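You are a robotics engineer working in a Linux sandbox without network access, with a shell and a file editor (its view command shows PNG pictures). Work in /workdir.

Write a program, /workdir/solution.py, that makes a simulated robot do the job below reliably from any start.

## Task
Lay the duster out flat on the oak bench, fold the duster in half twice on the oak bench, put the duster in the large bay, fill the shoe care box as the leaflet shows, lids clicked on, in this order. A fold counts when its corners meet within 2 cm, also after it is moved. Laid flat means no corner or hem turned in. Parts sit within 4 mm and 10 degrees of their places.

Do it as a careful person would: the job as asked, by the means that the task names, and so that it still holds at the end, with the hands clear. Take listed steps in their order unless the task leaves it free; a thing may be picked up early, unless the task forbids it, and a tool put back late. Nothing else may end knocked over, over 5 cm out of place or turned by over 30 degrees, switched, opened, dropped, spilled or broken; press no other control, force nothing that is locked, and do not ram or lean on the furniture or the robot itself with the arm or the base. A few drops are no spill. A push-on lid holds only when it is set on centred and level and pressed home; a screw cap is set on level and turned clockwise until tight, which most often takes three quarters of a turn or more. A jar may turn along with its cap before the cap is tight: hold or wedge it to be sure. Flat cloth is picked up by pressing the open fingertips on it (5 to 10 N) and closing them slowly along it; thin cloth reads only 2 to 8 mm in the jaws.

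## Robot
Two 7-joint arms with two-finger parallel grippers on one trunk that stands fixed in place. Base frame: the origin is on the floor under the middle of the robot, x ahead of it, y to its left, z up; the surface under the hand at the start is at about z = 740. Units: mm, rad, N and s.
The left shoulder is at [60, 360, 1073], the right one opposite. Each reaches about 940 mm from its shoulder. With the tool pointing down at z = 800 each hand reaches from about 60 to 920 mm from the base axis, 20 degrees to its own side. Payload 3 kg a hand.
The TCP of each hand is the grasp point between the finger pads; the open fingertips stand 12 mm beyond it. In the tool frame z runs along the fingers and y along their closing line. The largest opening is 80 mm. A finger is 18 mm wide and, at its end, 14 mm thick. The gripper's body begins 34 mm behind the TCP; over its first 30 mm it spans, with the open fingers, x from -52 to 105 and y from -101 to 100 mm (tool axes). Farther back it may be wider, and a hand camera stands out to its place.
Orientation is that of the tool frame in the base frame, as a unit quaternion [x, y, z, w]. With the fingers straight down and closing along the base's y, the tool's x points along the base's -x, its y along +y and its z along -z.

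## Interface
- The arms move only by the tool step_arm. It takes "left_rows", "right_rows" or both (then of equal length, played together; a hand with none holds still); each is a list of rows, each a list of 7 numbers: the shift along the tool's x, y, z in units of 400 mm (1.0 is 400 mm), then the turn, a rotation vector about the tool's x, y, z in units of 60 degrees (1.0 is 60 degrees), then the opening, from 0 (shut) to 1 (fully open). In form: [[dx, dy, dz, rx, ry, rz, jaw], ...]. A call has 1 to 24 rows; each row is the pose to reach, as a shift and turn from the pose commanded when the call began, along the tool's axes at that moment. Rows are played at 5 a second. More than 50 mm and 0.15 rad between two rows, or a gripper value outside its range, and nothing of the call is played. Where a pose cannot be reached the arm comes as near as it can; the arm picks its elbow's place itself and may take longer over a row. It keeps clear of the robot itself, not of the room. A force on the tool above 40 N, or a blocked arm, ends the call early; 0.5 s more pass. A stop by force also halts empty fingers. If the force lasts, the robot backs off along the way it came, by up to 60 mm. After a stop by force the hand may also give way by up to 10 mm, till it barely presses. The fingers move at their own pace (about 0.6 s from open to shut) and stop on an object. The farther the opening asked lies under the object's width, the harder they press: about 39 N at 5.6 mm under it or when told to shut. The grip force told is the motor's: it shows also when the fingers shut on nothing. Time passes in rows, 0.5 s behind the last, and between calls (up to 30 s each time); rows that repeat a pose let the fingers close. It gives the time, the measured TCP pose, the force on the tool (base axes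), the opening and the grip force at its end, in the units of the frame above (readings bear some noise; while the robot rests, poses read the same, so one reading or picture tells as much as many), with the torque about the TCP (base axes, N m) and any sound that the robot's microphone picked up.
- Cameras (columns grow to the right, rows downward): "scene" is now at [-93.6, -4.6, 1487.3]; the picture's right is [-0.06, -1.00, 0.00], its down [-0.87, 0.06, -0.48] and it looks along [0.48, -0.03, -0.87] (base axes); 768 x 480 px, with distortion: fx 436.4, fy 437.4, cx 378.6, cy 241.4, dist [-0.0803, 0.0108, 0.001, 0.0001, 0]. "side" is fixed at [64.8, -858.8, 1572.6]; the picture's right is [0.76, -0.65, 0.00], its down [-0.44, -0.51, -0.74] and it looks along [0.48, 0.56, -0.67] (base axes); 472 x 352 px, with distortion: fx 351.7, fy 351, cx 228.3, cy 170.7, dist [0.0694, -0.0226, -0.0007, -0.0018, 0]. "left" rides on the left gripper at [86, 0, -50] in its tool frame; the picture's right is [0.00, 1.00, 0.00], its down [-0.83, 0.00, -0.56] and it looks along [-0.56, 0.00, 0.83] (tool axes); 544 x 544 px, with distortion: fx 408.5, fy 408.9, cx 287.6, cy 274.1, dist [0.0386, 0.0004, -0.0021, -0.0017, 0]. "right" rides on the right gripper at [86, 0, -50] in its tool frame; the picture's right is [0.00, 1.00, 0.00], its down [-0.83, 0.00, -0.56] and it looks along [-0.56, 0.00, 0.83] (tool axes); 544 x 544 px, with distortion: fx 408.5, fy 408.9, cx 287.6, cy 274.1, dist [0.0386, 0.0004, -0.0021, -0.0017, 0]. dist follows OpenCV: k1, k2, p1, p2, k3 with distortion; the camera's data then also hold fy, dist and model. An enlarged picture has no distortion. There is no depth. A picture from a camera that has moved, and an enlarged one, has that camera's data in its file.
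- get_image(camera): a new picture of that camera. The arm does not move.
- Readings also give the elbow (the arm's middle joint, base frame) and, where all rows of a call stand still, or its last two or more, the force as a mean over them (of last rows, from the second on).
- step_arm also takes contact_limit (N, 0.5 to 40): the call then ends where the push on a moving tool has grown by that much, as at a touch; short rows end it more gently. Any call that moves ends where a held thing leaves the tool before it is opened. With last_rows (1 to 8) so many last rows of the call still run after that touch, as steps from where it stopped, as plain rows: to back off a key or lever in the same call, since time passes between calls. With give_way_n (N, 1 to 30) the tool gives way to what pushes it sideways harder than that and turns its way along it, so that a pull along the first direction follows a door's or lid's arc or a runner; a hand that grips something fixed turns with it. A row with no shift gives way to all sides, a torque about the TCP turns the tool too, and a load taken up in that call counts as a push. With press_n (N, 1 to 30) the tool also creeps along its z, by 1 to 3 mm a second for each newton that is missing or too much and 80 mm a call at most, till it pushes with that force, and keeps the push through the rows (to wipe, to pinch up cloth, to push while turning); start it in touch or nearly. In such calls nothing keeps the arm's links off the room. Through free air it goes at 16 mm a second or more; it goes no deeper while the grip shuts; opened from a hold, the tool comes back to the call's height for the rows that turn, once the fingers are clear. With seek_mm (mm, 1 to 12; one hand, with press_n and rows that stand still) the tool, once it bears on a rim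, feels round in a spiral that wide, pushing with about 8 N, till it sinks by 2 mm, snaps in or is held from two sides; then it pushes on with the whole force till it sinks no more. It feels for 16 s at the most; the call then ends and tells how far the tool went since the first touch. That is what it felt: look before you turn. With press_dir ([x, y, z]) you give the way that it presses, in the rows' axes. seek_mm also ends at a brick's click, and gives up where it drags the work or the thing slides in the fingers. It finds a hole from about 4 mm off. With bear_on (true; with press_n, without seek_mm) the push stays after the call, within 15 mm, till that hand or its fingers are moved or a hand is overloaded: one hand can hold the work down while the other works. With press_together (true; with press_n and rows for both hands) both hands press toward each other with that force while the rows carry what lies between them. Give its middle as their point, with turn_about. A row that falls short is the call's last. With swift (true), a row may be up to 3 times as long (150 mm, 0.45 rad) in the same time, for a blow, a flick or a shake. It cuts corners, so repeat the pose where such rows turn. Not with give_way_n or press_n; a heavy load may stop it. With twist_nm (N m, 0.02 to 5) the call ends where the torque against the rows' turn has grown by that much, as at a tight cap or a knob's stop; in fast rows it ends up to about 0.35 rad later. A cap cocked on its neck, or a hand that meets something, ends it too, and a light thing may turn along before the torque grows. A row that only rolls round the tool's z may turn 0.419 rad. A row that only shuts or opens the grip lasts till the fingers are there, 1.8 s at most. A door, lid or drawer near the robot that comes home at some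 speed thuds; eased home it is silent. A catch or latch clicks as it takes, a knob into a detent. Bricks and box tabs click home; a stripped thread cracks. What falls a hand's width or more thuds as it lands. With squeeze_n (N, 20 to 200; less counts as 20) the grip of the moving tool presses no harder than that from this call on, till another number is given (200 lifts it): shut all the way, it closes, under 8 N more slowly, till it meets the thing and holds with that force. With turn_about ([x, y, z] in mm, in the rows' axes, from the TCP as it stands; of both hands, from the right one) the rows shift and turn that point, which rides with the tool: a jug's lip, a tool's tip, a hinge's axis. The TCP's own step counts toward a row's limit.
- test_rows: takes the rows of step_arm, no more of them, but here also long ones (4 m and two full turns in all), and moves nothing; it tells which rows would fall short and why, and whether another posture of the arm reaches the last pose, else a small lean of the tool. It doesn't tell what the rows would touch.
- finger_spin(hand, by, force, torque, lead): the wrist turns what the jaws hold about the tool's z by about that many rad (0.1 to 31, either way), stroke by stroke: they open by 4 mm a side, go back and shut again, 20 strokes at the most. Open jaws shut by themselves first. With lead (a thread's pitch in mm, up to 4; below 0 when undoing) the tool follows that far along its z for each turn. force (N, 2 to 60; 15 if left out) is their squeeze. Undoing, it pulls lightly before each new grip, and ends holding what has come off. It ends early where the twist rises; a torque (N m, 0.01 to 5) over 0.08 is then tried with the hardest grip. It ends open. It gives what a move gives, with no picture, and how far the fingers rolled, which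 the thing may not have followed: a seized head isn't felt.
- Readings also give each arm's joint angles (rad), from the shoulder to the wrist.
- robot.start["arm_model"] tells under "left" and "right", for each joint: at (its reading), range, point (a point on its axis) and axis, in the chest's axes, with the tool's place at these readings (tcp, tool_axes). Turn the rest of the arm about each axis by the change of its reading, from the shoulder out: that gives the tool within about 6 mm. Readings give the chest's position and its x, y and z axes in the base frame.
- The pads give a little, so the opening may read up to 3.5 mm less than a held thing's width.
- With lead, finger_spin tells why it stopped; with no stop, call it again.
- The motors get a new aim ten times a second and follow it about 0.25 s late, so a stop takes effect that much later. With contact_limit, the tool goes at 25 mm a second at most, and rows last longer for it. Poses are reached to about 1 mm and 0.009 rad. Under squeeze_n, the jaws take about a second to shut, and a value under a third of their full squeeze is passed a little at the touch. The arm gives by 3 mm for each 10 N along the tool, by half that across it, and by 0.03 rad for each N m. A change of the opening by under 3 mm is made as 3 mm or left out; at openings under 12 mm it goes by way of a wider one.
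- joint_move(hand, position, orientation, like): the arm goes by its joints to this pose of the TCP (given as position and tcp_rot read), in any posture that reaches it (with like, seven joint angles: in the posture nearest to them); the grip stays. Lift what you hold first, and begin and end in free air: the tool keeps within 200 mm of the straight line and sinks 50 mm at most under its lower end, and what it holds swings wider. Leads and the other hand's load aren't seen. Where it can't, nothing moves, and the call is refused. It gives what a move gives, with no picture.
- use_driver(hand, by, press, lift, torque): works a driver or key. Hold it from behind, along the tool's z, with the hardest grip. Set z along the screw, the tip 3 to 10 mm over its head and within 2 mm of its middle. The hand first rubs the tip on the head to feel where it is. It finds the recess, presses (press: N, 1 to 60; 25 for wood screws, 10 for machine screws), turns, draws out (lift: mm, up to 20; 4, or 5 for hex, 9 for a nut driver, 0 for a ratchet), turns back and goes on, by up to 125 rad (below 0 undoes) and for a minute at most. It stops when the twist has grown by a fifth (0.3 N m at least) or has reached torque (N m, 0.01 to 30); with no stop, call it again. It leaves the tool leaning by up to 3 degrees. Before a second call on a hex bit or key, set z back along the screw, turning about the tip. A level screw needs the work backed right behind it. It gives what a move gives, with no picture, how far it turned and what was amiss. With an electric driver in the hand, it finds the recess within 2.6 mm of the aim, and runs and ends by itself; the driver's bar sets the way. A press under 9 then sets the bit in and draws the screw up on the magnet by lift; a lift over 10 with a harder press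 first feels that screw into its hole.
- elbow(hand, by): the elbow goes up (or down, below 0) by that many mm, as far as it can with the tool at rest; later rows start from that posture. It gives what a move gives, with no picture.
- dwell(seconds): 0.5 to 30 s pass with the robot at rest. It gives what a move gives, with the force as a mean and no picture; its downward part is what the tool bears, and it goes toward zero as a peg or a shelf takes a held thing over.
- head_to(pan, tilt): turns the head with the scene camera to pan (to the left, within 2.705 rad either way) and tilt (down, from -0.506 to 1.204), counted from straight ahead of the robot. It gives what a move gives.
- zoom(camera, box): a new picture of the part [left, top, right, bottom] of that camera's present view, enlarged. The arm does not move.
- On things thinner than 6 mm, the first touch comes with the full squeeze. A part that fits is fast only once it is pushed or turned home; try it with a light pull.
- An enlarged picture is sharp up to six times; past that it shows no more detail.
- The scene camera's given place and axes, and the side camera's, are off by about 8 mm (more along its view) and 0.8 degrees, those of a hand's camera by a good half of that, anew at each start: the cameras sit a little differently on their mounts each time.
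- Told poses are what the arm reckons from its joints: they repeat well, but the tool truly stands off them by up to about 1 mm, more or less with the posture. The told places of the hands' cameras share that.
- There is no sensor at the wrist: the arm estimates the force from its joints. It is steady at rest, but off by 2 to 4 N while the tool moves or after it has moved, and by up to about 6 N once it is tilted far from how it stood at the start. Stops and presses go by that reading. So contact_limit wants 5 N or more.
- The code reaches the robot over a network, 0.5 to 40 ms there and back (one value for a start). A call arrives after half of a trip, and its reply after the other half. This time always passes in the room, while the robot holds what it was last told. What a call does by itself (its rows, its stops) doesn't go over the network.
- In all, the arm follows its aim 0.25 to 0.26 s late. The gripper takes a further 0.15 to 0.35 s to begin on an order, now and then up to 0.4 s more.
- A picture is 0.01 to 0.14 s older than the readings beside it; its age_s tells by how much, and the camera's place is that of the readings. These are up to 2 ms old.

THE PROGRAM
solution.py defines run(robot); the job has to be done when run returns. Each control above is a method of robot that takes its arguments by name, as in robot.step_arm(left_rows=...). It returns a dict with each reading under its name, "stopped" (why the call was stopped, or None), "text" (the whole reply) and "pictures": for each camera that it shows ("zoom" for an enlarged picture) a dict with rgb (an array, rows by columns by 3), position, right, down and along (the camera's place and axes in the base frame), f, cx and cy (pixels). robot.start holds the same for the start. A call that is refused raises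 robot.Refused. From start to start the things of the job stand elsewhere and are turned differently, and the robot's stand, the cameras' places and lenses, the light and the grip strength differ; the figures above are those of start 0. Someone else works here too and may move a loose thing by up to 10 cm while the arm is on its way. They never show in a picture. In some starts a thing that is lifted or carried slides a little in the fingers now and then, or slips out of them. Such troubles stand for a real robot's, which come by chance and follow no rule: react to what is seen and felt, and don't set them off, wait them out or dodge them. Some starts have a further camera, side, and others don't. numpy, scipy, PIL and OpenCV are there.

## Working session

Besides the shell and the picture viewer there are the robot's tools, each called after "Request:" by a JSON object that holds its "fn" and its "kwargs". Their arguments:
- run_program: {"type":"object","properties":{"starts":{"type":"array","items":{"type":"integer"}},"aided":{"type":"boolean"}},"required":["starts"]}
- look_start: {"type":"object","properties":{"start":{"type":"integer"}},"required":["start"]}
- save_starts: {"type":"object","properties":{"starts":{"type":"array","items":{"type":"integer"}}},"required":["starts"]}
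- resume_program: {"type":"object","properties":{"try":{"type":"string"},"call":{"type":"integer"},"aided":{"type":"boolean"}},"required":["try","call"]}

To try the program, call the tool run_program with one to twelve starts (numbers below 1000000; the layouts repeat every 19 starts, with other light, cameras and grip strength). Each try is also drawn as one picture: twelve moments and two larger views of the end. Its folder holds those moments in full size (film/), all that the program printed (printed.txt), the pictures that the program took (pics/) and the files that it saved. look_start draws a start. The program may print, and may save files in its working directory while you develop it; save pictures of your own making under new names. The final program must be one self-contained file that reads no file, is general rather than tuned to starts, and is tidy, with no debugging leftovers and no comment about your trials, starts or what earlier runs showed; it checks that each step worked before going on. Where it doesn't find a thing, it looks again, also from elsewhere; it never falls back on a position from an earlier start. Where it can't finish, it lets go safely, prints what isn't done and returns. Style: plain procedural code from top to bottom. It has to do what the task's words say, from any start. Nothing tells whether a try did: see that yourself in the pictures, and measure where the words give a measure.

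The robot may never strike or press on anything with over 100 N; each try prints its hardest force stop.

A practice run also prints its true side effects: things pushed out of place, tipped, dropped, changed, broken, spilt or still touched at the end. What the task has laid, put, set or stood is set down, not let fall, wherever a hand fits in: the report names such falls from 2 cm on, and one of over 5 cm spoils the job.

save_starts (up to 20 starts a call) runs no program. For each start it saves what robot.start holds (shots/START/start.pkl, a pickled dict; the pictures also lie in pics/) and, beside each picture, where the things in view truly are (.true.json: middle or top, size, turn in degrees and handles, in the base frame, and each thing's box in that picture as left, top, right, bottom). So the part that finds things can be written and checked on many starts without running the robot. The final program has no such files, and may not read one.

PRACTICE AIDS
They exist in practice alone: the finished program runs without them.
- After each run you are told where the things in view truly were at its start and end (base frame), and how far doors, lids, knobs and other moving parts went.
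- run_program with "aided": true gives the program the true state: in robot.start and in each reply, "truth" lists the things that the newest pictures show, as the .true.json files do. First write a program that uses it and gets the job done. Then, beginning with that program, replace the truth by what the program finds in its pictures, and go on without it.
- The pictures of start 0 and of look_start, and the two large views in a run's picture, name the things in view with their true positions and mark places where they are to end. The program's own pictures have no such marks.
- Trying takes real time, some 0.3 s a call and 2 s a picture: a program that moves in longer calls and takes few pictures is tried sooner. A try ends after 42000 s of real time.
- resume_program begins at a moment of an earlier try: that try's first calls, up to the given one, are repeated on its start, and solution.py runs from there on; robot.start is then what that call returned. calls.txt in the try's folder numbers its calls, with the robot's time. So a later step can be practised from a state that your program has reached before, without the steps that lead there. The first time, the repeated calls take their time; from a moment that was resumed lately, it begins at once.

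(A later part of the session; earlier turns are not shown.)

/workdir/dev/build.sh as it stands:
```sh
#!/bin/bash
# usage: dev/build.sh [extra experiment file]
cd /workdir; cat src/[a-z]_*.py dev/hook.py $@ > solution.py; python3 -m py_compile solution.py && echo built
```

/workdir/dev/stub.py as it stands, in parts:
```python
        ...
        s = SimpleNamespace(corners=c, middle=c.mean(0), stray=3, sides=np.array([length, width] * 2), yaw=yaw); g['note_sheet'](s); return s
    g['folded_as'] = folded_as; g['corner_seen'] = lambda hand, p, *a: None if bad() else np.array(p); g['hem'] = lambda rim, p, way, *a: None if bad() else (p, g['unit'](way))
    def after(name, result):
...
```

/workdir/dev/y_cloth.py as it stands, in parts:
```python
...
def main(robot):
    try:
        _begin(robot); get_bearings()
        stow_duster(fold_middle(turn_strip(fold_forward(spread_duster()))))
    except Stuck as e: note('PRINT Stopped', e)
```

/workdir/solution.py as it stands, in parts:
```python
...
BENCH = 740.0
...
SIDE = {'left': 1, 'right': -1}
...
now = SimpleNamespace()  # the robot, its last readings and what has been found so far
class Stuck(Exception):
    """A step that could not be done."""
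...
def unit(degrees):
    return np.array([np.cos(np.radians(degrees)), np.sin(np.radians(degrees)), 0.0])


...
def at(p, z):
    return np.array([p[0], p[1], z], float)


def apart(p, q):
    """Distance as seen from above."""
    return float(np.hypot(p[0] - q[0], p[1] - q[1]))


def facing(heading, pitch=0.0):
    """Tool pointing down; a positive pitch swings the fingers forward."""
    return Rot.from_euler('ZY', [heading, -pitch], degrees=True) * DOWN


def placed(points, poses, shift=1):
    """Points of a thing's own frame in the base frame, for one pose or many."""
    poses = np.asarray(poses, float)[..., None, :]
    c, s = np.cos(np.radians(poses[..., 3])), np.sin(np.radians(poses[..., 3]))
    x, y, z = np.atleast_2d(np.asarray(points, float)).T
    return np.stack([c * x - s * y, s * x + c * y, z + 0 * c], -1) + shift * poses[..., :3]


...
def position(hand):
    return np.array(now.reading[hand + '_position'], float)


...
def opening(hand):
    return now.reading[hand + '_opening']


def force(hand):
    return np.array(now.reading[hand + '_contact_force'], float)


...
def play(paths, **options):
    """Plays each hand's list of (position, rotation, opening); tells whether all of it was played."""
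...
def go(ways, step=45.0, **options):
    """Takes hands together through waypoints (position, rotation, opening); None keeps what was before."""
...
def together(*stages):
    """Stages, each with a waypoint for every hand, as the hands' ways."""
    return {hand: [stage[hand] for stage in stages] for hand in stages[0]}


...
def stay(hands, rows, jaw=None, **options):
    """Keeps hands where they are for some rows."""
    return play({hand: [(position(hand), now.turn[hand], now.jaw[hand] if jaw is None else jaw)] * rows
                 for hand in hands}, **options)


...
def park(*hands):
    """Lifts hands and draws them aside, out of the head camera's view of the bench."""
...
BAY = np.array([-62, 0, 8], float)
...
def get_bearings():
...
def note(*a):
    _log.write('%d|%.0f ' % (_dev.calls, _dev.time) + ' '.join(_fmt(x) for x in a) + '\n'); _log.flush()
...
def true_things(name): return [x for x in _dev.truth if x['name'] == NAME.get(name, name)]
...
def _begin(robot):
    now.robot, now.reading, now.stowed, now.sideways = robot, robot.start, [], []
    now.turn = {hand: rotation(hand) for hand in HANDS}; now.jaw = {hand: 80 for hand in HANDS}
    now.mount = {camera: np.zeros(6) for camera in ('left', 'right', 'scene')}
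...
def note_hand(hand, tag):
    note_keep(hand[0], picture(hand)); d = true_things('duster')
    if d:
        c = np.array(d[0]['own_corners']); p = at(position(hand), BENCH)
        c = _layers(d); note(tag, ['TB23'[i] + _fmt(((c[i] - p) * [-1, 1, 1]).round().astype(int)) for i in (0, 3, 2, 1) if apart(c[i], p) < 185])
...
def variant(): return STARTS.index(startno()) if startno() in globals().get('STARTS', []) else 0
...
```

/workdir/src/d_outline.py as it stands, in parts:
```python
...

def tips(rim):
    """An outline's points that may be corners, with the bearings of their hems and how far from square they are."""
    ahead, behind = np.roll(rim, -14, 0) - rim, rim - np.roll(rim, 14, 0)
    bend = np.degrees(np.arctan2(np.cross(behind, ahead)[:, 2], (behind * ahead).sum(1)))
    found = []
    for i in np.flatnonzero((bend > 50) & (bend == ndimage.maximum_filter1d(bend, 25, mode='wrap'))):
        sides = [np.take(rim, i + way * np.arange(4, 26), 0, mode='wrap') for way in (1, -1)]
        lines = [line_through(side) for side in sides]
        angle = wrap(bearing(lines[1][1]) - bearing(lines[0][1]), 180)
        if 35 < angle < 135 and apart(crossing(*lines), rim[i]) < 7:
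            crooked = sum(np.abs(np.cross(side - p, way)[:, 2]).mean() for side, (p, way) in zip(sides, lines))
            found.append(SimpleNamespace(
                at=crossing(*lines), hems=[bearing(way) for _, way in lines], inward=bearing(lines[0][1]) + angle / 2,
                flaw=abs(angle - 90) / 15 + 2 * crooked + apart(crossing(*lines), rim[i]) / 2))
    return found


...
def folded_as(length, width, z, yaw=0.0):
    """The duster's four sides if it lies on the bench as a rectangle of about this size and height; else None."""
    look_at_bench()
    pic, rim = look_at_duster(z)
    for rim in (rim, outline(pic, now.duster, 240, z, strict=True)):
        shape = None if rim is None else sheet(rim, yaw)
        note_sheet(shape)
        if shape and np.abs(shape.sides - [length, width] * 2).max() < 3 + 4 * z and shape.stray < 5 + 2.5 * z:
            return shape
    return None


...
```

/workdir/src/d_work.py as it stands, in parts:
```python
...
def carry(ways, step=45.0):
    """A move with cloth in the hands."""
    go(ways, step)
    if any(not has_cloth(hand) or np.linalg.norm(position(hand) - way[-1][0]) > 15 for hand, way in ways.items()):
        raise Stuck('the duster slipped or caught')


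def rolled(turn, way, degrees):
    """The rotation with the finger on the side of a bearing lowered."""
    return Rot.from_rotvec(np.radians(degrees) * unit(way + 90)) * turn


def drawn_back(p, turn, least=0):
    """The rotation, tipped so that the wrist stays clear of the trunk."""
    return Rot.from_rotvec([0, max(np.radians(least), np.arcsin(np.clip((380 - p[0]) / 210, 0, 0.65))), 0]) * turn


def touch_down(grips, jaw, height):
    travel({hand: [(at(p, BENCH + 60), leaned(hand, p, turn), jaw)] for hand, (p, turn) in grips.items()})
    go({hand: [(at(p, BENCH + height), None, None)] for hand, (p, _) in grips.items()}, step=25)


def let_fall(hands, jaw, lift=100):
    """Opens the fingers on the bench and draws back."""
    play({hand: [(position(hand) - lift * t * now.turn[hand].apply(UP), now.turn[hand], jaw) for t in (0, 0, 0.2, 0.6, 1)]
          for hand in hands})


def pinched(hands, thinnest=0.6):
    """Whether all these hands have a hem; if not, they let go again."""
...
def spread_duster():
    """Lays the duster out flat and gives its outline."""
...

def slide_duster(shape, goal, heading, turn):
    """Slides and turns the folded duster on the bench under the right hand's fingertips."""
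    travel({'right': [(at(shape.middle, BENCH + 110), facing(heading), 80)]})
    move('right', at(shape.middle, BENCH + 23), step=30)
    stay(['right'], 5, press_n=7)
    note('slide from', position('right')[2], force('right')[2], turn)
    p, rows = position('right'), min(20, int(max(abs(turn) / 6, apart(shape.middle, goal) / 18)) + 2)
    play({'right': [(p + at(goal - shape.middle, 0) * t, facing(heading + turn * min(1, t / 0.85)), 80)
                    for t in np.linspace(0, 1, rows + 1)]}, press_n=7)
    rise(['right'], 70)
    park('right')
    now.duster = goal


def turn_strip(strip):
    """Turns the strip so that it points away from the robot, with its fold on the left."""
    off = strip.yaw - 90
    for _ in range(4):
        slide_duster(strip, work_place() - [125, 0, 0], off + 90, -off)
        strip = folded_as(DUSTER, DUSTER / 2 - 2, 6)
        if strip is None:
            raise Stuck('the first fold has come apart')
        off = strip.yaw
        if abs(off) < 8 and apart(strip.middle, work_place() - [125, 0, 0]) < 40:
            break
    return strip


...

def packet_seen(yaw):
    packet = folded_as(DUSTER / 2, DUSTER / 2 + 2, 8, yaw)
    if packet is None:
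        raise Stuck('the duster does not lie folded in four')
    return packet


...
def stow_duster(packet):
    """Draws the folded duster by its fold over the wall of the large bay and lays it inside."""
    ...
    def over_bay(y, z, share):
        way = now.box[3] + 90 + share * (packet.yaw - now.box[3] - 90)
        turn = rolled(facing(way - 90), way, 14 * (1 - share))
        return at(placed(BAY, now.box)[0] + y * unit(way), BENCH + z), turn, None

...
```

```bash
cd /workdir; cp src/d_work.py dev/d_work_062.py.txt; python3 - <<'EOF'
import re
old = open('dev/d_work_060.py.txt').read()
cur = open('src/d_work.py').read()
sol = open('runs/060_start323/solution.py').read()
def part(text, a, b): return text[text.index('def ' + a):text.index('def ' + b)]
corner_seen = part(sol, 'corner_seen', 'tips')
o = open('src/d_outline.py').read()
if 'def corner_seen' not in o:
    o = o.replace('def tips(rim):', corner_seen + 'def tips(rim):')
o = o.replace("shape.stray < 5 + 2.5 * z", "shape.stray < 9 + 2 * z")
open('src/d_outline.py', 'w').write(o)
fold2 = '''def fold_middle(strip):
    """Lifts the strip by its middle, so that its halves hang together, and draws them over the bench's edge onto it."""
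    press, trail = (7, 11)[variant() % 2], (0, 6)[variant() // 2 % 2]
    note('M', press, trail, 'true-est', (np.mean(true_things('duster')[0]['own_corners'], 0) - strip.middle)[0])
    way, width = strip.yaw, strip.sides[1::2].mean()
    middle = strip.middle + (width / 2 - 72) * unit(way - 90)
    touch_down({hand: (middle + 52.5 * unit(way + 90 * SIDE[hand]), facing(way - 90 * SIDE[hand], 10)) for hand in HANDS}, 80, 19)

    # The fingers raise a tall pleat while they press, and shut on it only when they are off the bench.
    stay(HANDS, 6, press_n=press)
    note('pressing', [(position(hand)[2], force(hand)[2]) for hand in HANDS])
    play({hand: [(position(hand), now.turn[hand], jaw) for jaw in (80, 13)] for hand in HANDS}, press_n=press, squeeze_n=60)
    note_hand('right', 'closed1')
    go({hand: [(at(position(hand), BENCH + 28), None, max(13, opening(hand)))] for hand in HANDS})
    stay(HANDS, 2, 0, squeeze_n=60)
    note_hand('right', 'closed2')
    if not pinched(HANDS):
        raise Stuck("the duster's middle could not be picked up")
    half = apart(position('left'), position('right')) / 2
    x, y, _ = (position('left') + position('right')) / 2

    def held_at(x, y, z, way=0.0, least=0):
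        return {hand: (p, drawn_back(p, facing(way - 90 * SIDE[hand], 10), least), None)
                for hand in HANDS for p in [at([x, y, 0] + half * unit(way + 90 * SIDE[hand]), BENCH + z)]}

    lane = max(y, -75)
    carry(together(held_at(x, y, 90, way), held_at(x, y, 175, way), held_at(now.edge - 28, lane, 175, 0, trail)), 25)
    note_hand('right', 'hang'); note([opening(hand) for hand in HANDS])
    way = ((-28, 95), (0, 78), (60, 65), (185, 45), (220, 28))
    carry(together(*(held_at(now.edge + x, lane, z, 0, trail) for x, z in way)), 18)
    note_hand('right', 'landed2')
    let_fall(HANDS, 36)
    go({hand: [(position(hand) + [0, 30 * SIDE[hand], 40], None, 80)] for hand in HANDS})
    park(*HANDS)
    now.duster = np.array([now.edge + 175, lane, BENCH])
    return packet_seen(180)


def fold_twice(flat):
    return fold_middle(turn_strip(fold_forward(flat)))


'''
turn = part(old, 'turn_strip', 'fold_middle').replace('DUSTER / 2 - 2, 4', 'DUSTER / 2 - 2, 5')
new = cur[:cur.index('def slide_duster')] + part(old, 'fold_forward', 'slide_duster').replace('DUSTER, 4)\n    if strip', 'DUSTER, 5)\n    if strip') + part(cur, 'slide_duster', 'turn_strip') + turn + fold2 + cur[cur.index('def packet_seen'):]
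new = new.replace("""        turn = rolled(facing(way - 90), way, 14 * (1 - share))
        return at(placed(BAY, now.box)[0] + y * unit(way), BENCH + z), turn, None""", """        return at(placed(BAY, now.box)[0] + y * unit(way), BENCH + z), facing(way - 90), None""")
new = new.replace("""    go({hand: [(at(p, BENCH + height), None, None)] for hand, (p, _) in grips.items()}, step=25)
""", """    go({hand: [(at(p, BENCH + height), None, None)] for hand, (p, _) in grips.items()}, step=25)
    if any(position(hand)[2] > BENCH + height + 12 for hand in grips):
        raise Stuck('something is in the way of the fingers')
""")
open('src/d_work.py', 'w').write(new)
EOF
cat > dev/y1.py <<'EOF'
STARTS = [380, 381, 382, 383, 384, 385, 386, 387, 389, 391, 392, 395, 400, 399, 402, 401, 404, 403, 406, 405, 410, 408, 414, 411]
def main(robot):
    try:
        note('clock', time.time() % 100000)
        _begin(robot); get_bearings()
        stow_duster(fold_twice(spread_duster()))
    except Stuck as e: note('PRINT Stopped', e)
EOF
dev/build.sh dev/y1.py; N=8 P=0.0 timeout 500 python3 dev/stub.py 049_start133 380 2>&1 | tail -8 | cut -c1-200
```

```text
built
86|111 OPEN 0.27 [[504,-127,757],[449,-74,741],[364,-21,741],[402,-136,746]] [[147,149,147,149],3,180]
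89|117 slide from 763.0 0.00 -95.7
92|124 OPEN 0.27 [[504,-127,757],[449,-74,741],[364,-21,741],[402,-136,746]] [[147,149,147,149],3,84]
94|126 spine [0.00,0.00,0.00] 0.00
97|128 pinched [[right,[504.2,-251.6,760.0],2.5]]
100|131 place 118 score 0.36 moved [-0.88,0.88,0.00,-0.57] true-est [0.45,0.57]
108|139 END real 15.2
```

Request:
{"fn": "run_program", "kwargs": {"starts": [380,381,382,383,384,385,386,387,389,391,392,395], "aided": true}}

```text
start 380: the program ran to its end; ended at 189 s after 134 calls; force stops 0; side effects: none; picture: runs/063_start380/film.png
truly, at the start (base frame, mm): duster middle [439.0, -38.0, 758.0], its own corners [[504.0, -127.0, 757.0], [449.0, -74.0, 741.0], [364.0, -21.0, 741.0], [402.0, -136.0, 746.0]], 27% lying open; oak bench top [645.0, -62.0, 740.0], turned -90.0 degrees; large bay top [488.0, -406.0, 748.0], turned -96.0 degrees; shoe care box middle [550.0, -412.0, 758.0], turned -96.0 degrees; polish tin middle [471.0, 247.0, 755.0], turned -94.0 degrees; polish tin middle [482.0, 397.0, 755.0], turned -94.0 degrees; polish tin middle [476.0, 322.0, 755.0], turned -94.0 degrees; polish dauber middle [692.0, 326.0, 790.0], turned -94.0 degrees; polish dauber middle [697.0, 386.0, 790.0], turned -94.0 degrees; shining brush middle [631.0, 270.0, 763.0], turned -94.0 degrees; polish lid middle [561.0, 316.0, 750.0], turned -94.0 degrees; polish lid middle [555.0, 241.0, 750.0], turned -94.0 degrees; polish lid middle [567.0, 390.0, 750.0], turned -94.0 degrees; polish tray middle [576.0, 315.0, 756.0], turned -94.0 degrees; shoe care leaflet middle [775.0, -62.0, 873.0], turned -90.0 degrees
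truly, at the end (base frame, mm): duster middle [487.0, -405.0, 752.0], its own corners [[429.0, -322.0, 751.0], [428.0, -331.0, 749.0], [424.0, -333.0, 755.0], [435.0, -321.0, 753.0]], 27% lying open; oak bench top [645.0, -62.0, 740.0], turned -90.0 degrees; large bay top [488.0, -406.0, 748.0], turned -96.0 degrees; shoe care box middle [550.0, -412.0, 758.0], turned -96.0 degrees; polish tin middle [471.0, 247.0, 755.0], turned -94.0 degrees; polish tin middle [482.0, 397.0, 755.0], turned -94.0 degrees; polish tin middle [476.0, 322.0, 755.0], turned -94.0 degrees; polish dauber middle [692.0, 326.0, 790.0], turned -94.0 degrees; polish dauber middle [697.0, 386.0, 790.0], turned -94.0 degrees; shining brush middle [631.0, 270.0, 763.0], turned -94.0 degrees; polish lid middle [561.0, 316.0, 750.0], turned -94.0 degrees; polish lid middle [555.0, 241.0, 750.0], turned -94.0 degrees; polish lid middle [567.0, 390.0, 750.0], turned -94.0 degrees; polish tray middle [576.0, 315.0, 756.0], turned -94.0 degrees; yellow t-shirt middle [742.0, 549.0, 772.0], its own corners (two of the hem, then the upper outer ends) [[821.0, 553.0, 741.0], [749.0, 545.0, 741.0], [693.0, 648.0, 741.0], [796.0, 472.0, 741.0]], the middle of its top edge [658.0, 572.0, 745.0], 20% lying open

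start 381: the program ran to its end; ended at 7 s after 9 calls; force stops 0; side effects: none; picture: runs/063_start381/film.png
truly, at the start (base frame, mm): duster middle [539.0, -138.0, 758.0], its own corners [[604.0, -227.0, 757.0], [549.0, -174.0, 741.0], [464.0, -121.0, 741.0], [502.0, -236.0, 746.0]], 27% lying open; oak bench top [745.0, -162.0, 740.0], turned -90.0 degrees; large bay top [546.0, -499.0, 748.0], turned -82.0 degrees; shoe care box middle [608.0, -490.0, 758.0], turned -82.0 degrees; polish tin middle [563.0, 116.0, 755.0], turned -91.0 degrees; polish tin middle [564.0, 266.0, 755.0], turned -91.0 degrees; polish tin middle [564.0, 191.0, 755.0], turned -91.0 degrees; polish dauber middle [779.0, 209.0, 790.0], turned -91.0 degrees; polish dauber middle [779.0, 269.0, 790.0], turned -91.0 degrees; shining brush middle [721.0, 149.0, 763.0], turned -91.0 degrees; polish lid middle [649.0, 190.0, 750.0], turned -91.0 degrees; polish lid middle [648.0, 115.0, 750.0], turned -91.0 degrees; polish lid middle [649.0, 265.0, 750.0], turned -91.0 degrees; shoe care leaflet middle [884.0, -172.0, 873.0], turned -92.0 degrees
truly, at the end (base frame, mm): duster middle [539.0, -138.0, 758.0], its own corners [[604.0, -227.0, 757.0], [549.0, -174.0, 741.0], [464.0, -121.0, 741.0], [502.0, -236.0, 746.0]], 27% lying open; oak bench top [745.0, -162.0, 740.0], turned -90.0 degrees; large bay top [546.0, -499.0, 748.0], turned -82.0 degrees; shoe care box middle [608.0, -490.0, 758.0], turned -82.0 degrees; polish tin middle [563.0, 116.0, 755.0], turned -91.0 degrees; polish tin middle [564.0, 266.0, 755.0], turned -91.0 degrees; polish tin middle [564.0, 191.0, 755.0], turned -91.0 degrees; polish dauber middle [779.0, 209.0, 790.0],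 turned -91.0 degrees; polish dauber middle [779.0, 269.0, 790.0], turned -91.0 degrees; shining brush middle [721.0, 149.0, 763.0], turned -91.0 degrees; polish lid middle [649.0, 190.0, 750.0], turned -91.0 degrees; polish lid middle [648.0, 115.0, 750.0], turned -91.0 degrees; polish lid middle [649.0, 265.0, 750.0], turned -91.0 degrees; polish tray middle [664.0, 190.0, 756.0], turned -91.0 degrees

start 382: the program ran to its end; ended at 191 s after 132 calls; force stops 0; side effects: none; picture: runs/063_start382/film.png
truly, at the start (base frame, mm): duster middle [539.0, 62.0, 758.0], its own corners [[604.0, -27.0, 757.0], [549.0, 26.0, 741.0], [464.0, 79.0, 741.0], [502.0, -36.0, 746.0]], 27% lying open; oak bench top [745.0, 38.0, 740.0], turned -90.0 degrees; large bay top [617.0, -260.0, 748.0], turned -98.0 degrees; shoe care box middle [679.0, -268.0, 758.0], turned -98.0 degrees; polish tin middle [560.0, 293.0, 755.0], turned -90.0 degrees; polish tin middle [560.0, 443.0, 755.0], turned -90.0 degrees; polish tin middle [560.0, 368.0, 755.0], turned -90.0 degrees; polish dauber middle [775.0, 388.0, 790.0], turned -90.0 degrees; polish dauber middle [775.0, 448.0, 790.0], turned -90.0 degrees; shining brush middle [718.0, 328.0, 763.0], turned -90.0 degrees; polish lid middle [645.0, 368.0, 750.0], turned -90.0 degrees; polish lid middle [645.0, 293.0, 750.0], turned -90.0 degrees; polish lid middle [645.0, 443.0, 750.0], turned -90.0 degrees; polish tray middle [660.0, 368.0, 756.0], turned -90.0 degrees; shoe care leaflet middle [875.0, 38.0, 873.0], turned -90.0 degrees
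truly, at the end (base frame, mm): duster middle [616.0, -258.0, 752.0], its own corners [[558.0, -180.0, 751.0], [554.0, -189.0, 749.0], [551.0, -186.0, 752.0], [551.0, -186.0, 749.0]], 27% lying open; oak bench top [745.0, 38.0, 740.0], turned -90.0 degrees; large bay top [617.0, -260.0, 748.0], turned -98.0 degrees; shoe care box middle [679.0, -268.0, 758.0], turned -98.0 degrees; polish tin middle [560.0, 293.0, 755.0], turned -90.0 degrees; polish tin middle [560.0, 443.0, 755.0], turned -90.0 degrees; polish tin middle [560.0, 368.0, 755.0], turned -90.0 degrees; polish dauber middle [775.0, 388.0, 790.0], turned -90.0 degrees; polish dauber middle [775.0, 448.0, 790.0], turned -90.0 degrees; shining brush middle [718.0, 328.0, 763.0], turned -90.0 degrees; polish lid middle [645.0, 368.0, 750.0], turned -90.0 degrees; polish lid middle [645.0, 293.0, 750.0], turned -90.0 degrees; polish lid middle [645.0, 443.0, 750.0], turned -90.0 degrees; polish tray middle [660.0, 368.0, 756.0], turned -90.0 degrees

start 383: the program ran to its end; ended at 191 s after 132 calls; force stops 0; side effects: none; picture: runs/063_start383/film.png
truly, at the start (base frame, mm): duster middle [539.0, -38.0, 758.0], its own corners [[604.0, -127.0, 757.0], [549.0, -74.0, 741.0], [464.0, -21.0, 741.0], [502.0, -136.0, 746.0]], 27% lying open; oak bench top [745.0, -62.0, 740.0], turned -90.0 degrees; large bay top [568.0, -354.0, 748.0], turned -105.0 degrees; shoe care box middle [629.0, -370.0, 758.0], turned -105.0 degrees; polish tin middle [574.0, 218.0, 755.0], turned -91.0 degrees; polish tin middle [576.0, 368.0, 755.0], turned -91.0 degrees; polish tin middle [575.0, 293.0, 755.0], turned -91.0 degrees; polish dauber middle [790.0, 310.0, 790.0], turned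 -91.0 degrees; polish dauber middle [791.0, 370.0, 790.0], turned -91.0 degrees; shining brush middle [733.0, 251.0, 763.0], turned -91.0 degrees; polish lid middle [660.0, 292.0, 750.0], turned -91.0 degrees; polish lid middle [659.0, 217.0, 750.0], turned -91.0 degrees; polish lid middle [661.0, 367.0, 750.0], turned -91.0 degrees; polish tray middle [675.0, 292.0, 756.0], turned -91.0 degrees
truly, at the end (base frame, mm): duster middle [574.0, -357.0, 752.0], its own corners [[528.0, -273.0, 751.0], [526.0, -271.0, 749.0], [529.0, -271.0, 753.0], [531.0, -271.0, 752.0]], 26% lying open; oak bench top [745.0, -62.0, 740.0], turned -90.0 degrees; large bay top [568.0, -354.0, 748.0], turned -105.0 degrees; shoe care box middle [629.0, -370.0, 758.0], turned -105.0 degrees; polish tin middle [574.0, 218.0, 755.0], turned -91.0 degrees; polish tin middle [576.0, 368.0, 755.0], turned -91.0 degrees; polish tin middle [575.0, 293.0, 755.0], turned -91.0 degrees; polish dauber middle [790.0, 310.0, 790.0], turned -91.0 degrees; polish dauber middle [791.0, 370.0, 790.0], turned -91.0 degrees; shining brush middle [733.0, 251.0, 763.0], turned -91.0 degrees; polish lid middle [660.0, 292.0, 750.0], turned -91.0 degrees; polish lid middle [659.0, 217.0, 750.0], turned -91.0 degrees; polish lid middle [661.0, 367.0, 750.0], turned -91.0 degrees; polish tray middle [675.0, 292.0, 756.0], turned -91.0 degrees

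start 384: the program ran to its end; ended at 183 s after 127 calls; force stops 0; side effects: none; picture: runs/063_start384/film.png
truly, at the start (base frame, mm): duster middle [489.0, 12.0, 758.0], its own corners [[554.0, -77.0, 757.0], [499.0, -24.0, 741.0], [414.0, 29.0, 741.0], [452.0, -86.0, 746.0]], 27% lying open; oak bench top [695.0, -12.0, 740.0], turned -90.0 degrees; large bay top [537.0, -342.0, 748.0], turned -97.0 degrees; shoe care box middle [599.0, -350.0, 758.0], turned -97.0 degrees; polish tin middle [510.0, 244.0, 755.0], turned -90.0 degrees; polish tin middle [510.0, 394.0, 755.0], turned -90.0 degrees; polish tin middle [510.0, 319.0, 755.0], turned -90.0 degrees; polish dauber middle [725.0, 339.0, 790.0], turned -90.0 degrees; polish dauber middle [725.0, 399.0, 790.0], turned -90.0 degrees; shining brush middle [668.0, 279.0, 763.0], turned -90.0 degrees; polish lid middle [595.0, 319.0, 750.0], turned -90.0 degrees; polish lid middle [595.0, 244.0, 750.0], turned -90.0 degrees; polish lid middle [595.0, 394.0, 750.0], turned -90.0 degrees; polish tray middle [610.0, 319.0, 756.0], turned -90.0 degrees; shoe care leaflet middle [825.0, -12.0, 873.0], turned -90.0 degrees
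truly, at the end (base frame, mm): duster middle [537.0, -347.0, 752.0], its own corners [[475.0, -272.0, 750.0], [478.0, -273.0, 749.0], [477.0, -270.0, 755.0], [478.0, -270.0, 752.0]], 26% lying open; oak bench top [695.0, -12.0, 740.0], turned -90.0 degrees; large bay top [537.0, -342.0, 748.0], turned -97.0 degrees; shoe care box middle [599.0, -350.0, 758.0], turned -97.0 degrees; polish tin middle [510.0, 244.0, 755.0], turned -90.0 degrees; polish tin middle [510.0, 394.0, 755.0], turned -90.0 degrees; polish tin middle [510.0, 319.0, 755.0], turned -90.0 degrees; polish dauber middle [725.0, 339.0, 790.0], turned -90.0 degrees; polish dauber middle [725.0, 399.0, 790.0], turned -90.0 degrees; shining brush middle [668.0, 279.0, 763.0], turned -90.0 degrees; polish lid middle [595.0, 319.0, 750.0], turned -90.0 degrees; polish lid middle [595.0, 244.0, 750.0], turned -90.0 degrees; polish lid middle [595.0, 394.0, 750.0], turned -90.0 degrees; polish tray middle [610.0, 319.0, 756.0], turned -90.0 degrees

start 385: the program ran to its end; ended at 195 s after 132 calls; force stops 0; side effects: none; picture: runs/063_start385/film.png
truly, at the start (base frame, mm): duster middle [489.0, 62.0, 758.0], its own corners [[554.0, -27.0, 757.0], [499.0, 26.0, 741.0], [414.0, 79.0, 741.0], [452.0, -36.0, 746.0]], 27% lying open; oak bench top [695.0, 38.0, 740.0], turned -90.0 degrees; large bay top [540.0, -303.0, 748.0], turned -97.0 degrees; shoe care box middle [602.0, -311.0, 758.0], turned -97.0 degrees; polish tin middle [507.0, 316.0, 755.0], turned -95.0 degrees; polish tin middle [520.0, 466.0, 755.0], turned -95.0 degrees; polish tin middle [513.0, 391.0, 755.0], turned -95.0 degrees; polish dauber middle [729.0, 392.0, 790.0], turned -95.0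 degrees; polish dauber middle [734.0, 452.0, 790.0], turned -95.0 degrees; shining brush middle [667.0, 338.0, 763.0], turned -95.0 degrees; polish lid middle [598.0, 384.0, 750.0], turned -95.0 degrees; polish lid middle [591.0, 309.0, 750.0], turned -95.0 degrees; polish lid middle [605.0, 458.0, 750.0], turned -95.0 degrees; polish tray middle [613.0, 382.0, 756.0], turned -95.0 degrees; shoe care leaflet middle [825.0, 38.0, 873.0], turned -90.0 degrees
truly, at the end (base frame, mm): duster middle [542.0, -298.0, 752.0], its own corners [[483.0, -225.0, 753.0], [483.0, -223.0, 749.0], [475.0, -224.0, 749.0], [511.0, -200.0, 749.0]], 29% lying open; oak bench top [695.0, 38.0, 740.0], turned -90.0 degrees; large bay top [540.0, -303.0, 748.0], turned -97.0 degrees; shoe care box middle [602.0, -311.0, 758.0], turned -97.0 degrees; polish tin middle [507.0, 316.0, 755.0], turned -95.0 degrees; polish tin middle [520.0, 466.0, 755.0], turned -95.0 degrees; polish tin middle [513.0, 391.0, 755.0], turned -95.0 degrees; polish dauber middle [729.0, 392.0, 790.0], turned -95.0 degrees; polish dauber middle [734.0, 452.0, 790.0], turned -95.0 degrees; shining brush middle [667.0, 338.0, 763.0], turned -95.0 degrees; polish lid middle [598.0, 384.0, 750.0], turned -95.0 degrees; polish lid middle [591.0, 309.0, 750.0], turned -95.0 degrees; polish lid middle [605.0, 458.0, 750.0], turned -95.0 degrees; polish tray middle [613.0, 382.0, 756.0], turned -95.0 degrees

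start 386: the program ran to its end; ended at 186 s after 129 calls; force stops 0; side effects: none; picture: runs/063_start386/film.png
truly, at the start (base frame, mm): duster middle [439.0, 12.0, 758.0], its own corners [[504.0, -77.0, 757.0], [449.0, -24.0, 741.0], [364.0, 29.0, 741.0], [402.0, -86.0, 746.0]], 27% lying open; oak bench top [645.0, -12.0, 740.0], turned -90.0 degrees; large bay top [481.0, -314.0, 748.0], turned -121.0 degrees; shoe care box middle [535.0, -346.0, 758.0], turned -121.0 degrees; polish tin middle [474.0, 269.0, 755.0], turned -90.0 degrees; polish tin middle [473.0, 419.0, 755.0], turned -90.0 degrees; polish tin middle [473.0, 344.0, 755.0], turned -90.0 degrees; polish dauber middle [688.0, 366.0, 790.0], turned -90.0 degrees; polish dauber middle [688.0, 426.0, 790.0], turned -90.0 degrees; shining brush middle [632.0, 305.0, 763.0], turned -90.0 degrees; polish lid middle [558.0, 344.0, 750.0], turned -90.0 degrees; polish lid middle [559.0, 269.0, 750.0], turned -90.0 degrees; polish lid middle [558.0, 419.0, 750.0], turned -90.0 degrees; polish tray middle [573.0, 345.0, 756.0], turned -90.0 degrees; shoe care leaflet middle [775.0, -12.0, 873.0], turned -90.0 degrees
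truly, at the end (base frame, mm): duster middle [480.0, -314.0, 752.0], its own corners [[452.0, -220.0, 750.0], [453.0, -221.0, 749.0], [454.0, -219.0, 755.0], [458.0, -221.0, 752.0]], 26% lying open; oak bench top [645.0, -12.0, 740.0], turned -90.0 degrees; large bay top [481.0, -314.0, 748.0], turned -121.0 degrees; shoe care box middle [535.0, -346.0, 758.0], turned -121.0 degrees; polish tin middle [474.0, 269.0, 755.0], turned -90.0 degrees; polish tin middle [473.0, 419.0, 755.0], turned -90.0 degrees; polish tin middle [473.0, 344.0, 755.0], turned -90.0 degrees; polish dauber middle [688.0, 366.0, 790.0], turned -90.0 degrees; polish dauber middle [688.0, 426.0, 790.0], turned -90.0 degrees; shining brush middle [632.0, 305.0, 763.0], turned -90.0 degrees; polish lid middle [558.0, 344.0, 750.0], turned -90.0 degrees; polish lid middle [559.0, 269.0, 750.0], turned -90.0 degrees; polish lid middle [558.0, 419.0, 750.0], turned -90.0 degrees; polish tray middle [573.0, 345.0, 756.0], turned -90.0 degrees; yellow t-shirt middle [742.0, 599.0, 772.0], its own corners (two of the hem, then the upper outer ends) [[821.0, 603.0, 741.0], [749.0, 595.0, 741.0], [693.0, 698.0, 741.0], [796.0, 522.0, 741.0]], the middle of its top edge [658.0, 622.0, 745.0], 20% lying open

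start 387: the program ran to its end; ended at 191 s after 134 calls; force stops 1, the hardest at 40 N; side effects: none; picture: runs/063_start387/film.png
truly, at the start (base frame, mm): duster middle [439.0, -38.0, 758.0], its own corners [[504.0, -127.0, 757.0], [449.0, -74.0, 741.0], [364.0, -21.0, 741.0], [402.0, -136.0, 746.0]], 27% lying open; oak bench top [645.0, -62.0, 740.0], turned -90.0 degrees; large bay top [466.0, -317.0, 748.0], turned -117.0 degrees; shoe care box middle [522.0, -345.0, 758.0], turned -117.0 degrees; polish tin middle [493.0, 231.0, 755.0], turned -91.0 degrees; polish tin middle [494.0, 381.0, 755.0], turned -91.0 degrees; polish tin middle [493.0, 306.0, 755.0], turned -91.0 degrees; polish dauber middle [709.0, 324.0, 790.0], turned -91.0 degrees; polish dauber middle [709.0, 384.0, 790.0], turned -91.0 degrees; shining brush middle [651.0, 264.0, 763.0], turned -91.0 degrees; polish lid middle [578.0, 305.0, 750.0], turned -91.0 degrees; polish lid middle [578.0, 230.0, 750.0], turned -91.0 degrees; polish lid middle [579.0, 380.0, 750.0], turned -91.0 degrees; polish tray middle [593.0, 305.0, 756.0], turned -91.0 degrees; shoe care leaflet middle [781.0, -58.0, 873.0], turned -90.0 degrees
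truly, at the end (base frame, mm): duster middle [472.0, -316.0, 751.0], its own corners [[452.0, -217.0, 749.0], [441.0, -228.0, 749.0], [438.0, -228.0, 750.0], [456.0, -217.0, 753.0]], 28% lying open; oak bench top [645.0, -62.0, 740.0], turned -90.0 degrees; large bay top [466.0, -317.0, 748.0], turned -117.0 degrees; shoe care box middle [522.0, -345.0, 758.0], turned -117.0 degrees; polish tin middle [493.0, 231.0, 755.0], turned -91.0 degrees; polish tin middle [494.0, 381.0, 755.0], turned -91.0 degrees; polish tin middle [493.0, 306.0, 755.0], turned -91.0 degrees; polish dauber middle [709.0, 324.0, 790.0], turned -91.0 degrees; polish dauber middle [709.0, 384.0, 790.0], turned -91.0 degrees; shining brush middle [651.0, 264.0, 763.0], turned -91.0 degrees; polish lid middle [578.0, 305.0, 750.0], turned -91.0 degrees; polish lid middle [578.0, 230.0, 750.0], turned -91.0 degrees; polish lid middle [579.0, 380.0, 750.0], turned -91.0 degrees; polish tray middle [593.0, 305.0, 756.0], turned -91.0 degrees; yellow t-shirt middle [742.0, 549.0, 772.0], its own corners (two of the hem, then the upper outer ends) [[821.0, 553.0, 741.0], [749.0, 545.0, 741.0], [693.0, 648.0, 741.0], [796.0, 472.0, 741.0]], the middle of its top edge [658.0, 572.0, 745.0], 20% lying open

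start 389: the program ran to its end; ended at 189 s after 133 calls; force stops 0; side effects: none; picture: runs/063_start389/film.png
truly, at the start (base frame, mm): duster middle [489.0, 62.0, 758.0], its own corners [[554.0, -27.0, 757.0], [499.0, 26.0, 741.0], [414.0, 79.0, 741.0], [452.0, -36.0, 746.0]], 27% lying open; oak bench top [695.0, 38.0, 740.0], turned -90.0 degrees; large bay top [555.0, -264.0, 748.0], turned -121.0 degrees; shoe care box middle [609.0, -296.0, 758.0], turned -121.0 degrees; polish tin middle [538.0, 334.0, 755.0], turned -93.0 degrees; polish tin middle [546.0, 484.0, 755.0], turned -93.0 degrees; polish tin middle [542.0, 409.0, 755.0], turned -93.0 degrees; polish dauber middle [758.0, 418.0, 790.0], turned -93.0 degrees; polish dauber middle [761.0, 478.0, 790.0], turned -93.0 degrees; shining brush middle [698.0, 361.0, 763.0], turned -93.0 degrees; polish lid middle [627.0, 405.0, 750.0], turned -93.0 degrees; polish lid middle [623.0, 330.0, 750.0], turned -93.0 degrees; polish lid middle [631.0, 480.0, 750.0], turned -93.0 degrees; polish tray middle [642.0, 404.0, 756.0], turned -93.0 degrees; shoe care leaflet middle [835.0, 43.0, 873.0], turned -90.0 degrees; yellow t-shirt middle [792.0, 649.0, 772.0], its own corners (two of the hem, then the upper outer ends) [[871.0, 653.0, 741.0], [799.0, 645.0, 741.0], [743.0, 748.0, 741.0], [846.0, 572.0, 741.0]], the middle of its top edge [708.0, 672.0, 745.0], 20% lying open
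truly, at the end (base frame, mm): duster middle [558.0, -261.0, 751.0], its own corners [[542.0, -162.0, 749.0], [530.0, -170.0, 749.0], [529.0, -171.0, 751.0], [548.0, -163.0, 752.0]], 28% lying open; oak bench top [695.0, 38.0, 740.0], turned -90.0 degrees; large bay top [555.0, -264.0, 748.0], turned -121.0 degrees; shoe care box middle [609.0, -296.0, 758.0], turned -121.0 degrees; polish tin middle [538.0, 334.0, 755.0], turned -93.0 degrees; polish tin middle [546.0, 484.0, 755.0], turned -93.0 degrees; polish tin middle [542.0, 409.0, 755.0], turned -93.0 degrees; polish dauber middle [758.0, 418.0, 790.0], turned -93.0 degrees; polish dauber middle [761.0, 478.0, 790.0], turned -93.0 degrees; shining brush middle [698.0, 361.0, 763.0], turned -93.0 degrees; polish lid middle [627.0, 405.0, 750.0], turned -93.0 degrees; polish lid middle [623.0, 330.0, 750.0], turned -93.0 degrees; polish lid middle [631.0, 480.0, 750.0], turned -93.0 degrees; polish tray middle [642.0, 404.0, 756.0], turned -93.0 degrees

start 391: the program ran to its end; ended at 194 s after 134 calls; force stops 0; side effects: none; picture: runs/063_start391/film.png
truly, at the start (base frame, mm): duster middle [439.0, -88.0, 758.0], its own corners [[504.0, -177.0, 757.0], [449.0, -124.0, 741.0], [364.0, -71.0, 741.0], [402.0, -186.0, 746.0]], 27% lying open; oak bench top [645.0, -112.0, 740.0], turned -90.0 degrees; large bay top [478.0, -354.0, 748.0], turned -117.0 degrees; shoe care box middle [534.0, -382.0, 758.0], turned -117.0 degrees; polish tin middle [478.0, 170.0, 755.0], turned -87.0 degrees; polish tin middle [470.0, 319.0, 755.0], turned -87.0 degrees; polish tin middle [474.0, 244.0, 755.0], turned -87.0 degrees; polish dauber middle [688.0, 275.0, 790.0], turned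 -87.0 degrees; polish dauber middle [685.0, 335.0, 790.0], turned -87.0 degrees; shining brush middle [634.0, 213.0, 763.0], turned -87.0 degrees; polish lid middle [559.0, 249.0, 750.0], turned -87.0 degrees; polish lid middle [563.0, 174.0, 750.0], turned -87.0 degrees; polish lid middle [555.0, 324.0, 750.0], turned -87.0 degrees; polish tray middle [574.0, 250.0, 756.0], turned -87.0 degrees
truly, at the end (base frame, mm): duster middle [480.0, -355.0, 752.0], its own corners [[448.0, -262.0, 751.0], [447.0, -262.0, 749.0], [448.0, -264.0, 753.0], [451.0, -262.0, 753.0]], 26% lying open; oak bench top [645.0, -112.0, 740.0], turned -90.0 degrees; large bay top [478.0, -354.0, 748.0], turned -117.0 degrees; shoe care box middle [534.0, -382.0, 758.0], turned -117.0 degrees; polish tin middle [478.0, 170.0, 755.0], turned -87.0 degrees; polish tin middle [470.0, 319.0, 755.0], turned -87.0 degrees; polish tin middle [474.0, 244.0, 755.0], turned -87.0 degrees; polish dauber middle [688.0, 275.0, 790.0], turned -87.0 degrees; polish dauber middle [685.0, 335.0, 790.0], turned -87.0 degrees; shining brush middle [634.0, 213.0, 763.0], turned -87.0 degrees; polish lid middle [559.0, 249.0, 750.0], turned -87.0 degrees; polish lid middle [563.0, 174.0, 750.0], turned -87.0 degrees; polish lid middle [555.0, 324.0, 750.0], turned -87.0 degrees; polish tray middle [574.0, 250.0, 756.0], turned -87.0 degrees; yellow t-shirt middle [742.0, 499.0, 772.0], its own corners (two of the hem, then the upper outer ends) [[821.0, 503.0, 741.0], [749.0, 495.0, 741.0], [693.0, 597.0, 741.0], [797.0, 422.0, 741.0]], the middle of its top edge [658.0, 521.0, 745.0], 20% lying open; shoe care leaflet middle [775.0, -112.0, 873.0], turned -90.0 degrees

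start 392: the program ran to its end; ended at 199 s after 132 calls; force stops 1, the hardest at 40 N; side effects: none; picture: runs/063_start392/film.png
truly, at the start (base frame, mm): duster middle [439.0, -138.0, 758.0], its own corners [[504.0, -227.0, 757.0], [449.0, -174.0, 741.0], [364.0, -121.0, 741.0], [402.0, -236.0, 746.0]], 27% lying open; oak bench top [645.0, -162.0, 740.0], turned -90.0 degrees; large bay top [458.0, -450.0, 748.0], turned -115.0 degrees; shoe care box middle [515.0, -475.0, 758.0], turned -115.0 degrees; polish tin middle [458.0, 122.0, 755.0], turned -94.0 degrees; polish tin middle [469.0, 272.0, 755.0], turned -94.0 degrees; polish tin middle [464.0, 197.0, 755.0], turned -94.0 degrees; polish dauber middle [680.0, 201.0, 790.0], turned -94.0 degrees; polish dauber middle [684.0, 261.0, 790.0], turned -94.0 degrees; shining brush middle [618.0, 145.0, 763.0], turned -94.0 degrees; polish lid middle [549.0, 190.0, 750.0], turned -94.0 degrees; polish lid middle [543.0, 116.0, 750.0], turned -94.0 degrees; polish lid middle [554.0, 265.0, 750.0], turned -94.0 degrees; polish tray middle [563.0, 189.0, 756.0], turned -94.0 degrees; shoe care leaflet middle [788.0, -174.0, 873.0], turned -92.0 degrees
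truly, at the end (base frame, mm): duster middle [457.0, -448.0, 752.0], its own corners [[420.0, -357.0, 752.0], [417.0, -362.0, 749.0], [418.0, -360.0, 753.0], [423.0, -357.0, 754.0]], 26% lying open; oak bench top [645.0, -162.0, 740.0], turned -90.0 degrees; large bay top [458.0, -450.0, 748.0], turned -115.0 degrees; shoe care box middle [515.0, -475.0, 758.0], turned -115.0 degrees; polish tin middle [458.0, 122.0, 755.0], turned -94.0 degrees; polish tin middle [469.0, 272.0, 755.0], turned -94.0 degrees; polish tin middle [464.0, 197.0, 755.0], turned -94.0 degrees; polish dauber middle [680.0, 201.0, 790.0], turned -94.0 degrees; polish dauber middle [684.0, 261.0, 790.0], turned -94.0 degrees; shining brush middle [618.0, 145.0, 763.0], turned -94.0 degrees; polish lid middle [549.0, 190.0, 750.0], turned -94.0 degrees; polish lid middle [543.0, 116.0, 750.0], turned -94.0 degrees; polish lid middle [554.0, 265.0, 750.0], turned -94.0 degrees; yellow t-shirt middle [742.0, 449.0, 772.0], its own corners (two of the hem, then the upper outer ends) [[821.0, 453.0, 741.0], [749.0, 445.0, 741.0], [693.0, 548.0, 741.0], [797.0, 372.0, 741.0]], the middle of its top edge [658.0, 472.0, 745.0], 20% lying open; polish tray middle [563.0, 189.0, 756.0], turned -94.0 degrees; shoe care leaflet middle [788.0, -174.0, 873.0], turned -92.0 degrees

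start 395: the program ran to its end; ended at 191 s after 130 calls; force stops 0; side effects: none; picture: runs/063_start395/film.png
truly, at the start (base frame, mm): duster middle [589.0, 12.0, 758.0], its own corners [[654.0, -77.0, 757.0], [599.0, -23.0, 741.0], [514.0, 29.0, 741.0], [552.0, -86.0, 746.0]], 27% lying open; oak bench top [795.0, -12.0, 740.0], turned -90.0 degrees; large bay top [605.0, -251.0, 748.0], turned -112.0 degrees; shoe care box middle [664.0, -274.0, 758.0], turned -112.0 degrees; polish tin middle [608.0, 295.0, 755.0], turned -98.0 degrees; polish tin middle [629.0, 443.0, 755.0], turned -98.0 degrees; polish tin middle [619.0, 369.0, 755.0], turned -98.0 degrees; polish dauber middle [835.0, 359.0, 790.0], turned -98.0 degrees; polish dauber middle [843.0, 418.0, 790.0], turned -98.0 degrees; shining brush middle [770.0, 307.0, 763.0], turned -98.0 degrees; polish lid middle [703.0, 357.0, 750.0], turned -98.0 degrees; polish lid middle [692.0, 283.0, 750.0], turned -98.0 degrees; polish lid middle [713.0, 431.0, 750.0], turned -98.0 degrees; polish tray middle [718.0, 355.0, 756.0], turned -98.0 degrees; shoe care leaflet middle [936.0, -15.0, 873.0], turned -90.0 degrees
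truly, at the end (base frame, mm): duster middle [609.0, -250.0, 752.0], its own corners [[571.0, -162.0, 750.0], [573.0, -162.0, 749.0], [567.0, -163.0, 749.0], [591.0, -154.0, 752.0]], 27% lying open; oak bench top [795.0, -12.0, 740.0], turned -90.0 degrees; large bay top [605.0, -251.0, 748.0], turned -112.0 degrees; shoe care box middle [664.0, -274.0, 758.0], turned -112.0 degrees; polish tin middle [608.0, 295.0, 755.0], turned -98.0 degrees; polish tin middle [629.0, 443.0, 755.0], turned -98.0 degrees; polish tin middle [619.0, 369.0, 755.0], turned -98.0 degrees; polish dauber middle [835.0, 359.0, 790.0], turned -98.0 degrees; polish dauber middle [843.0, 418.0, 790.0], turned -98.0 degrees; shining brush middle [770.0, 307.0, 763.0], turned -98.0 degrees; polish lid middle [703.0, 357.0, 750.0], turned -98.0 degrees; polish lid middle [692.0, 283.0, 750.0], turned -98.0 degrees; polish lid middle [713.0, 431.0, 750.0], turned -98.0 degrees; polish tray middle [718.0, 355.0, 756.0], turned -98.0 degrees
```

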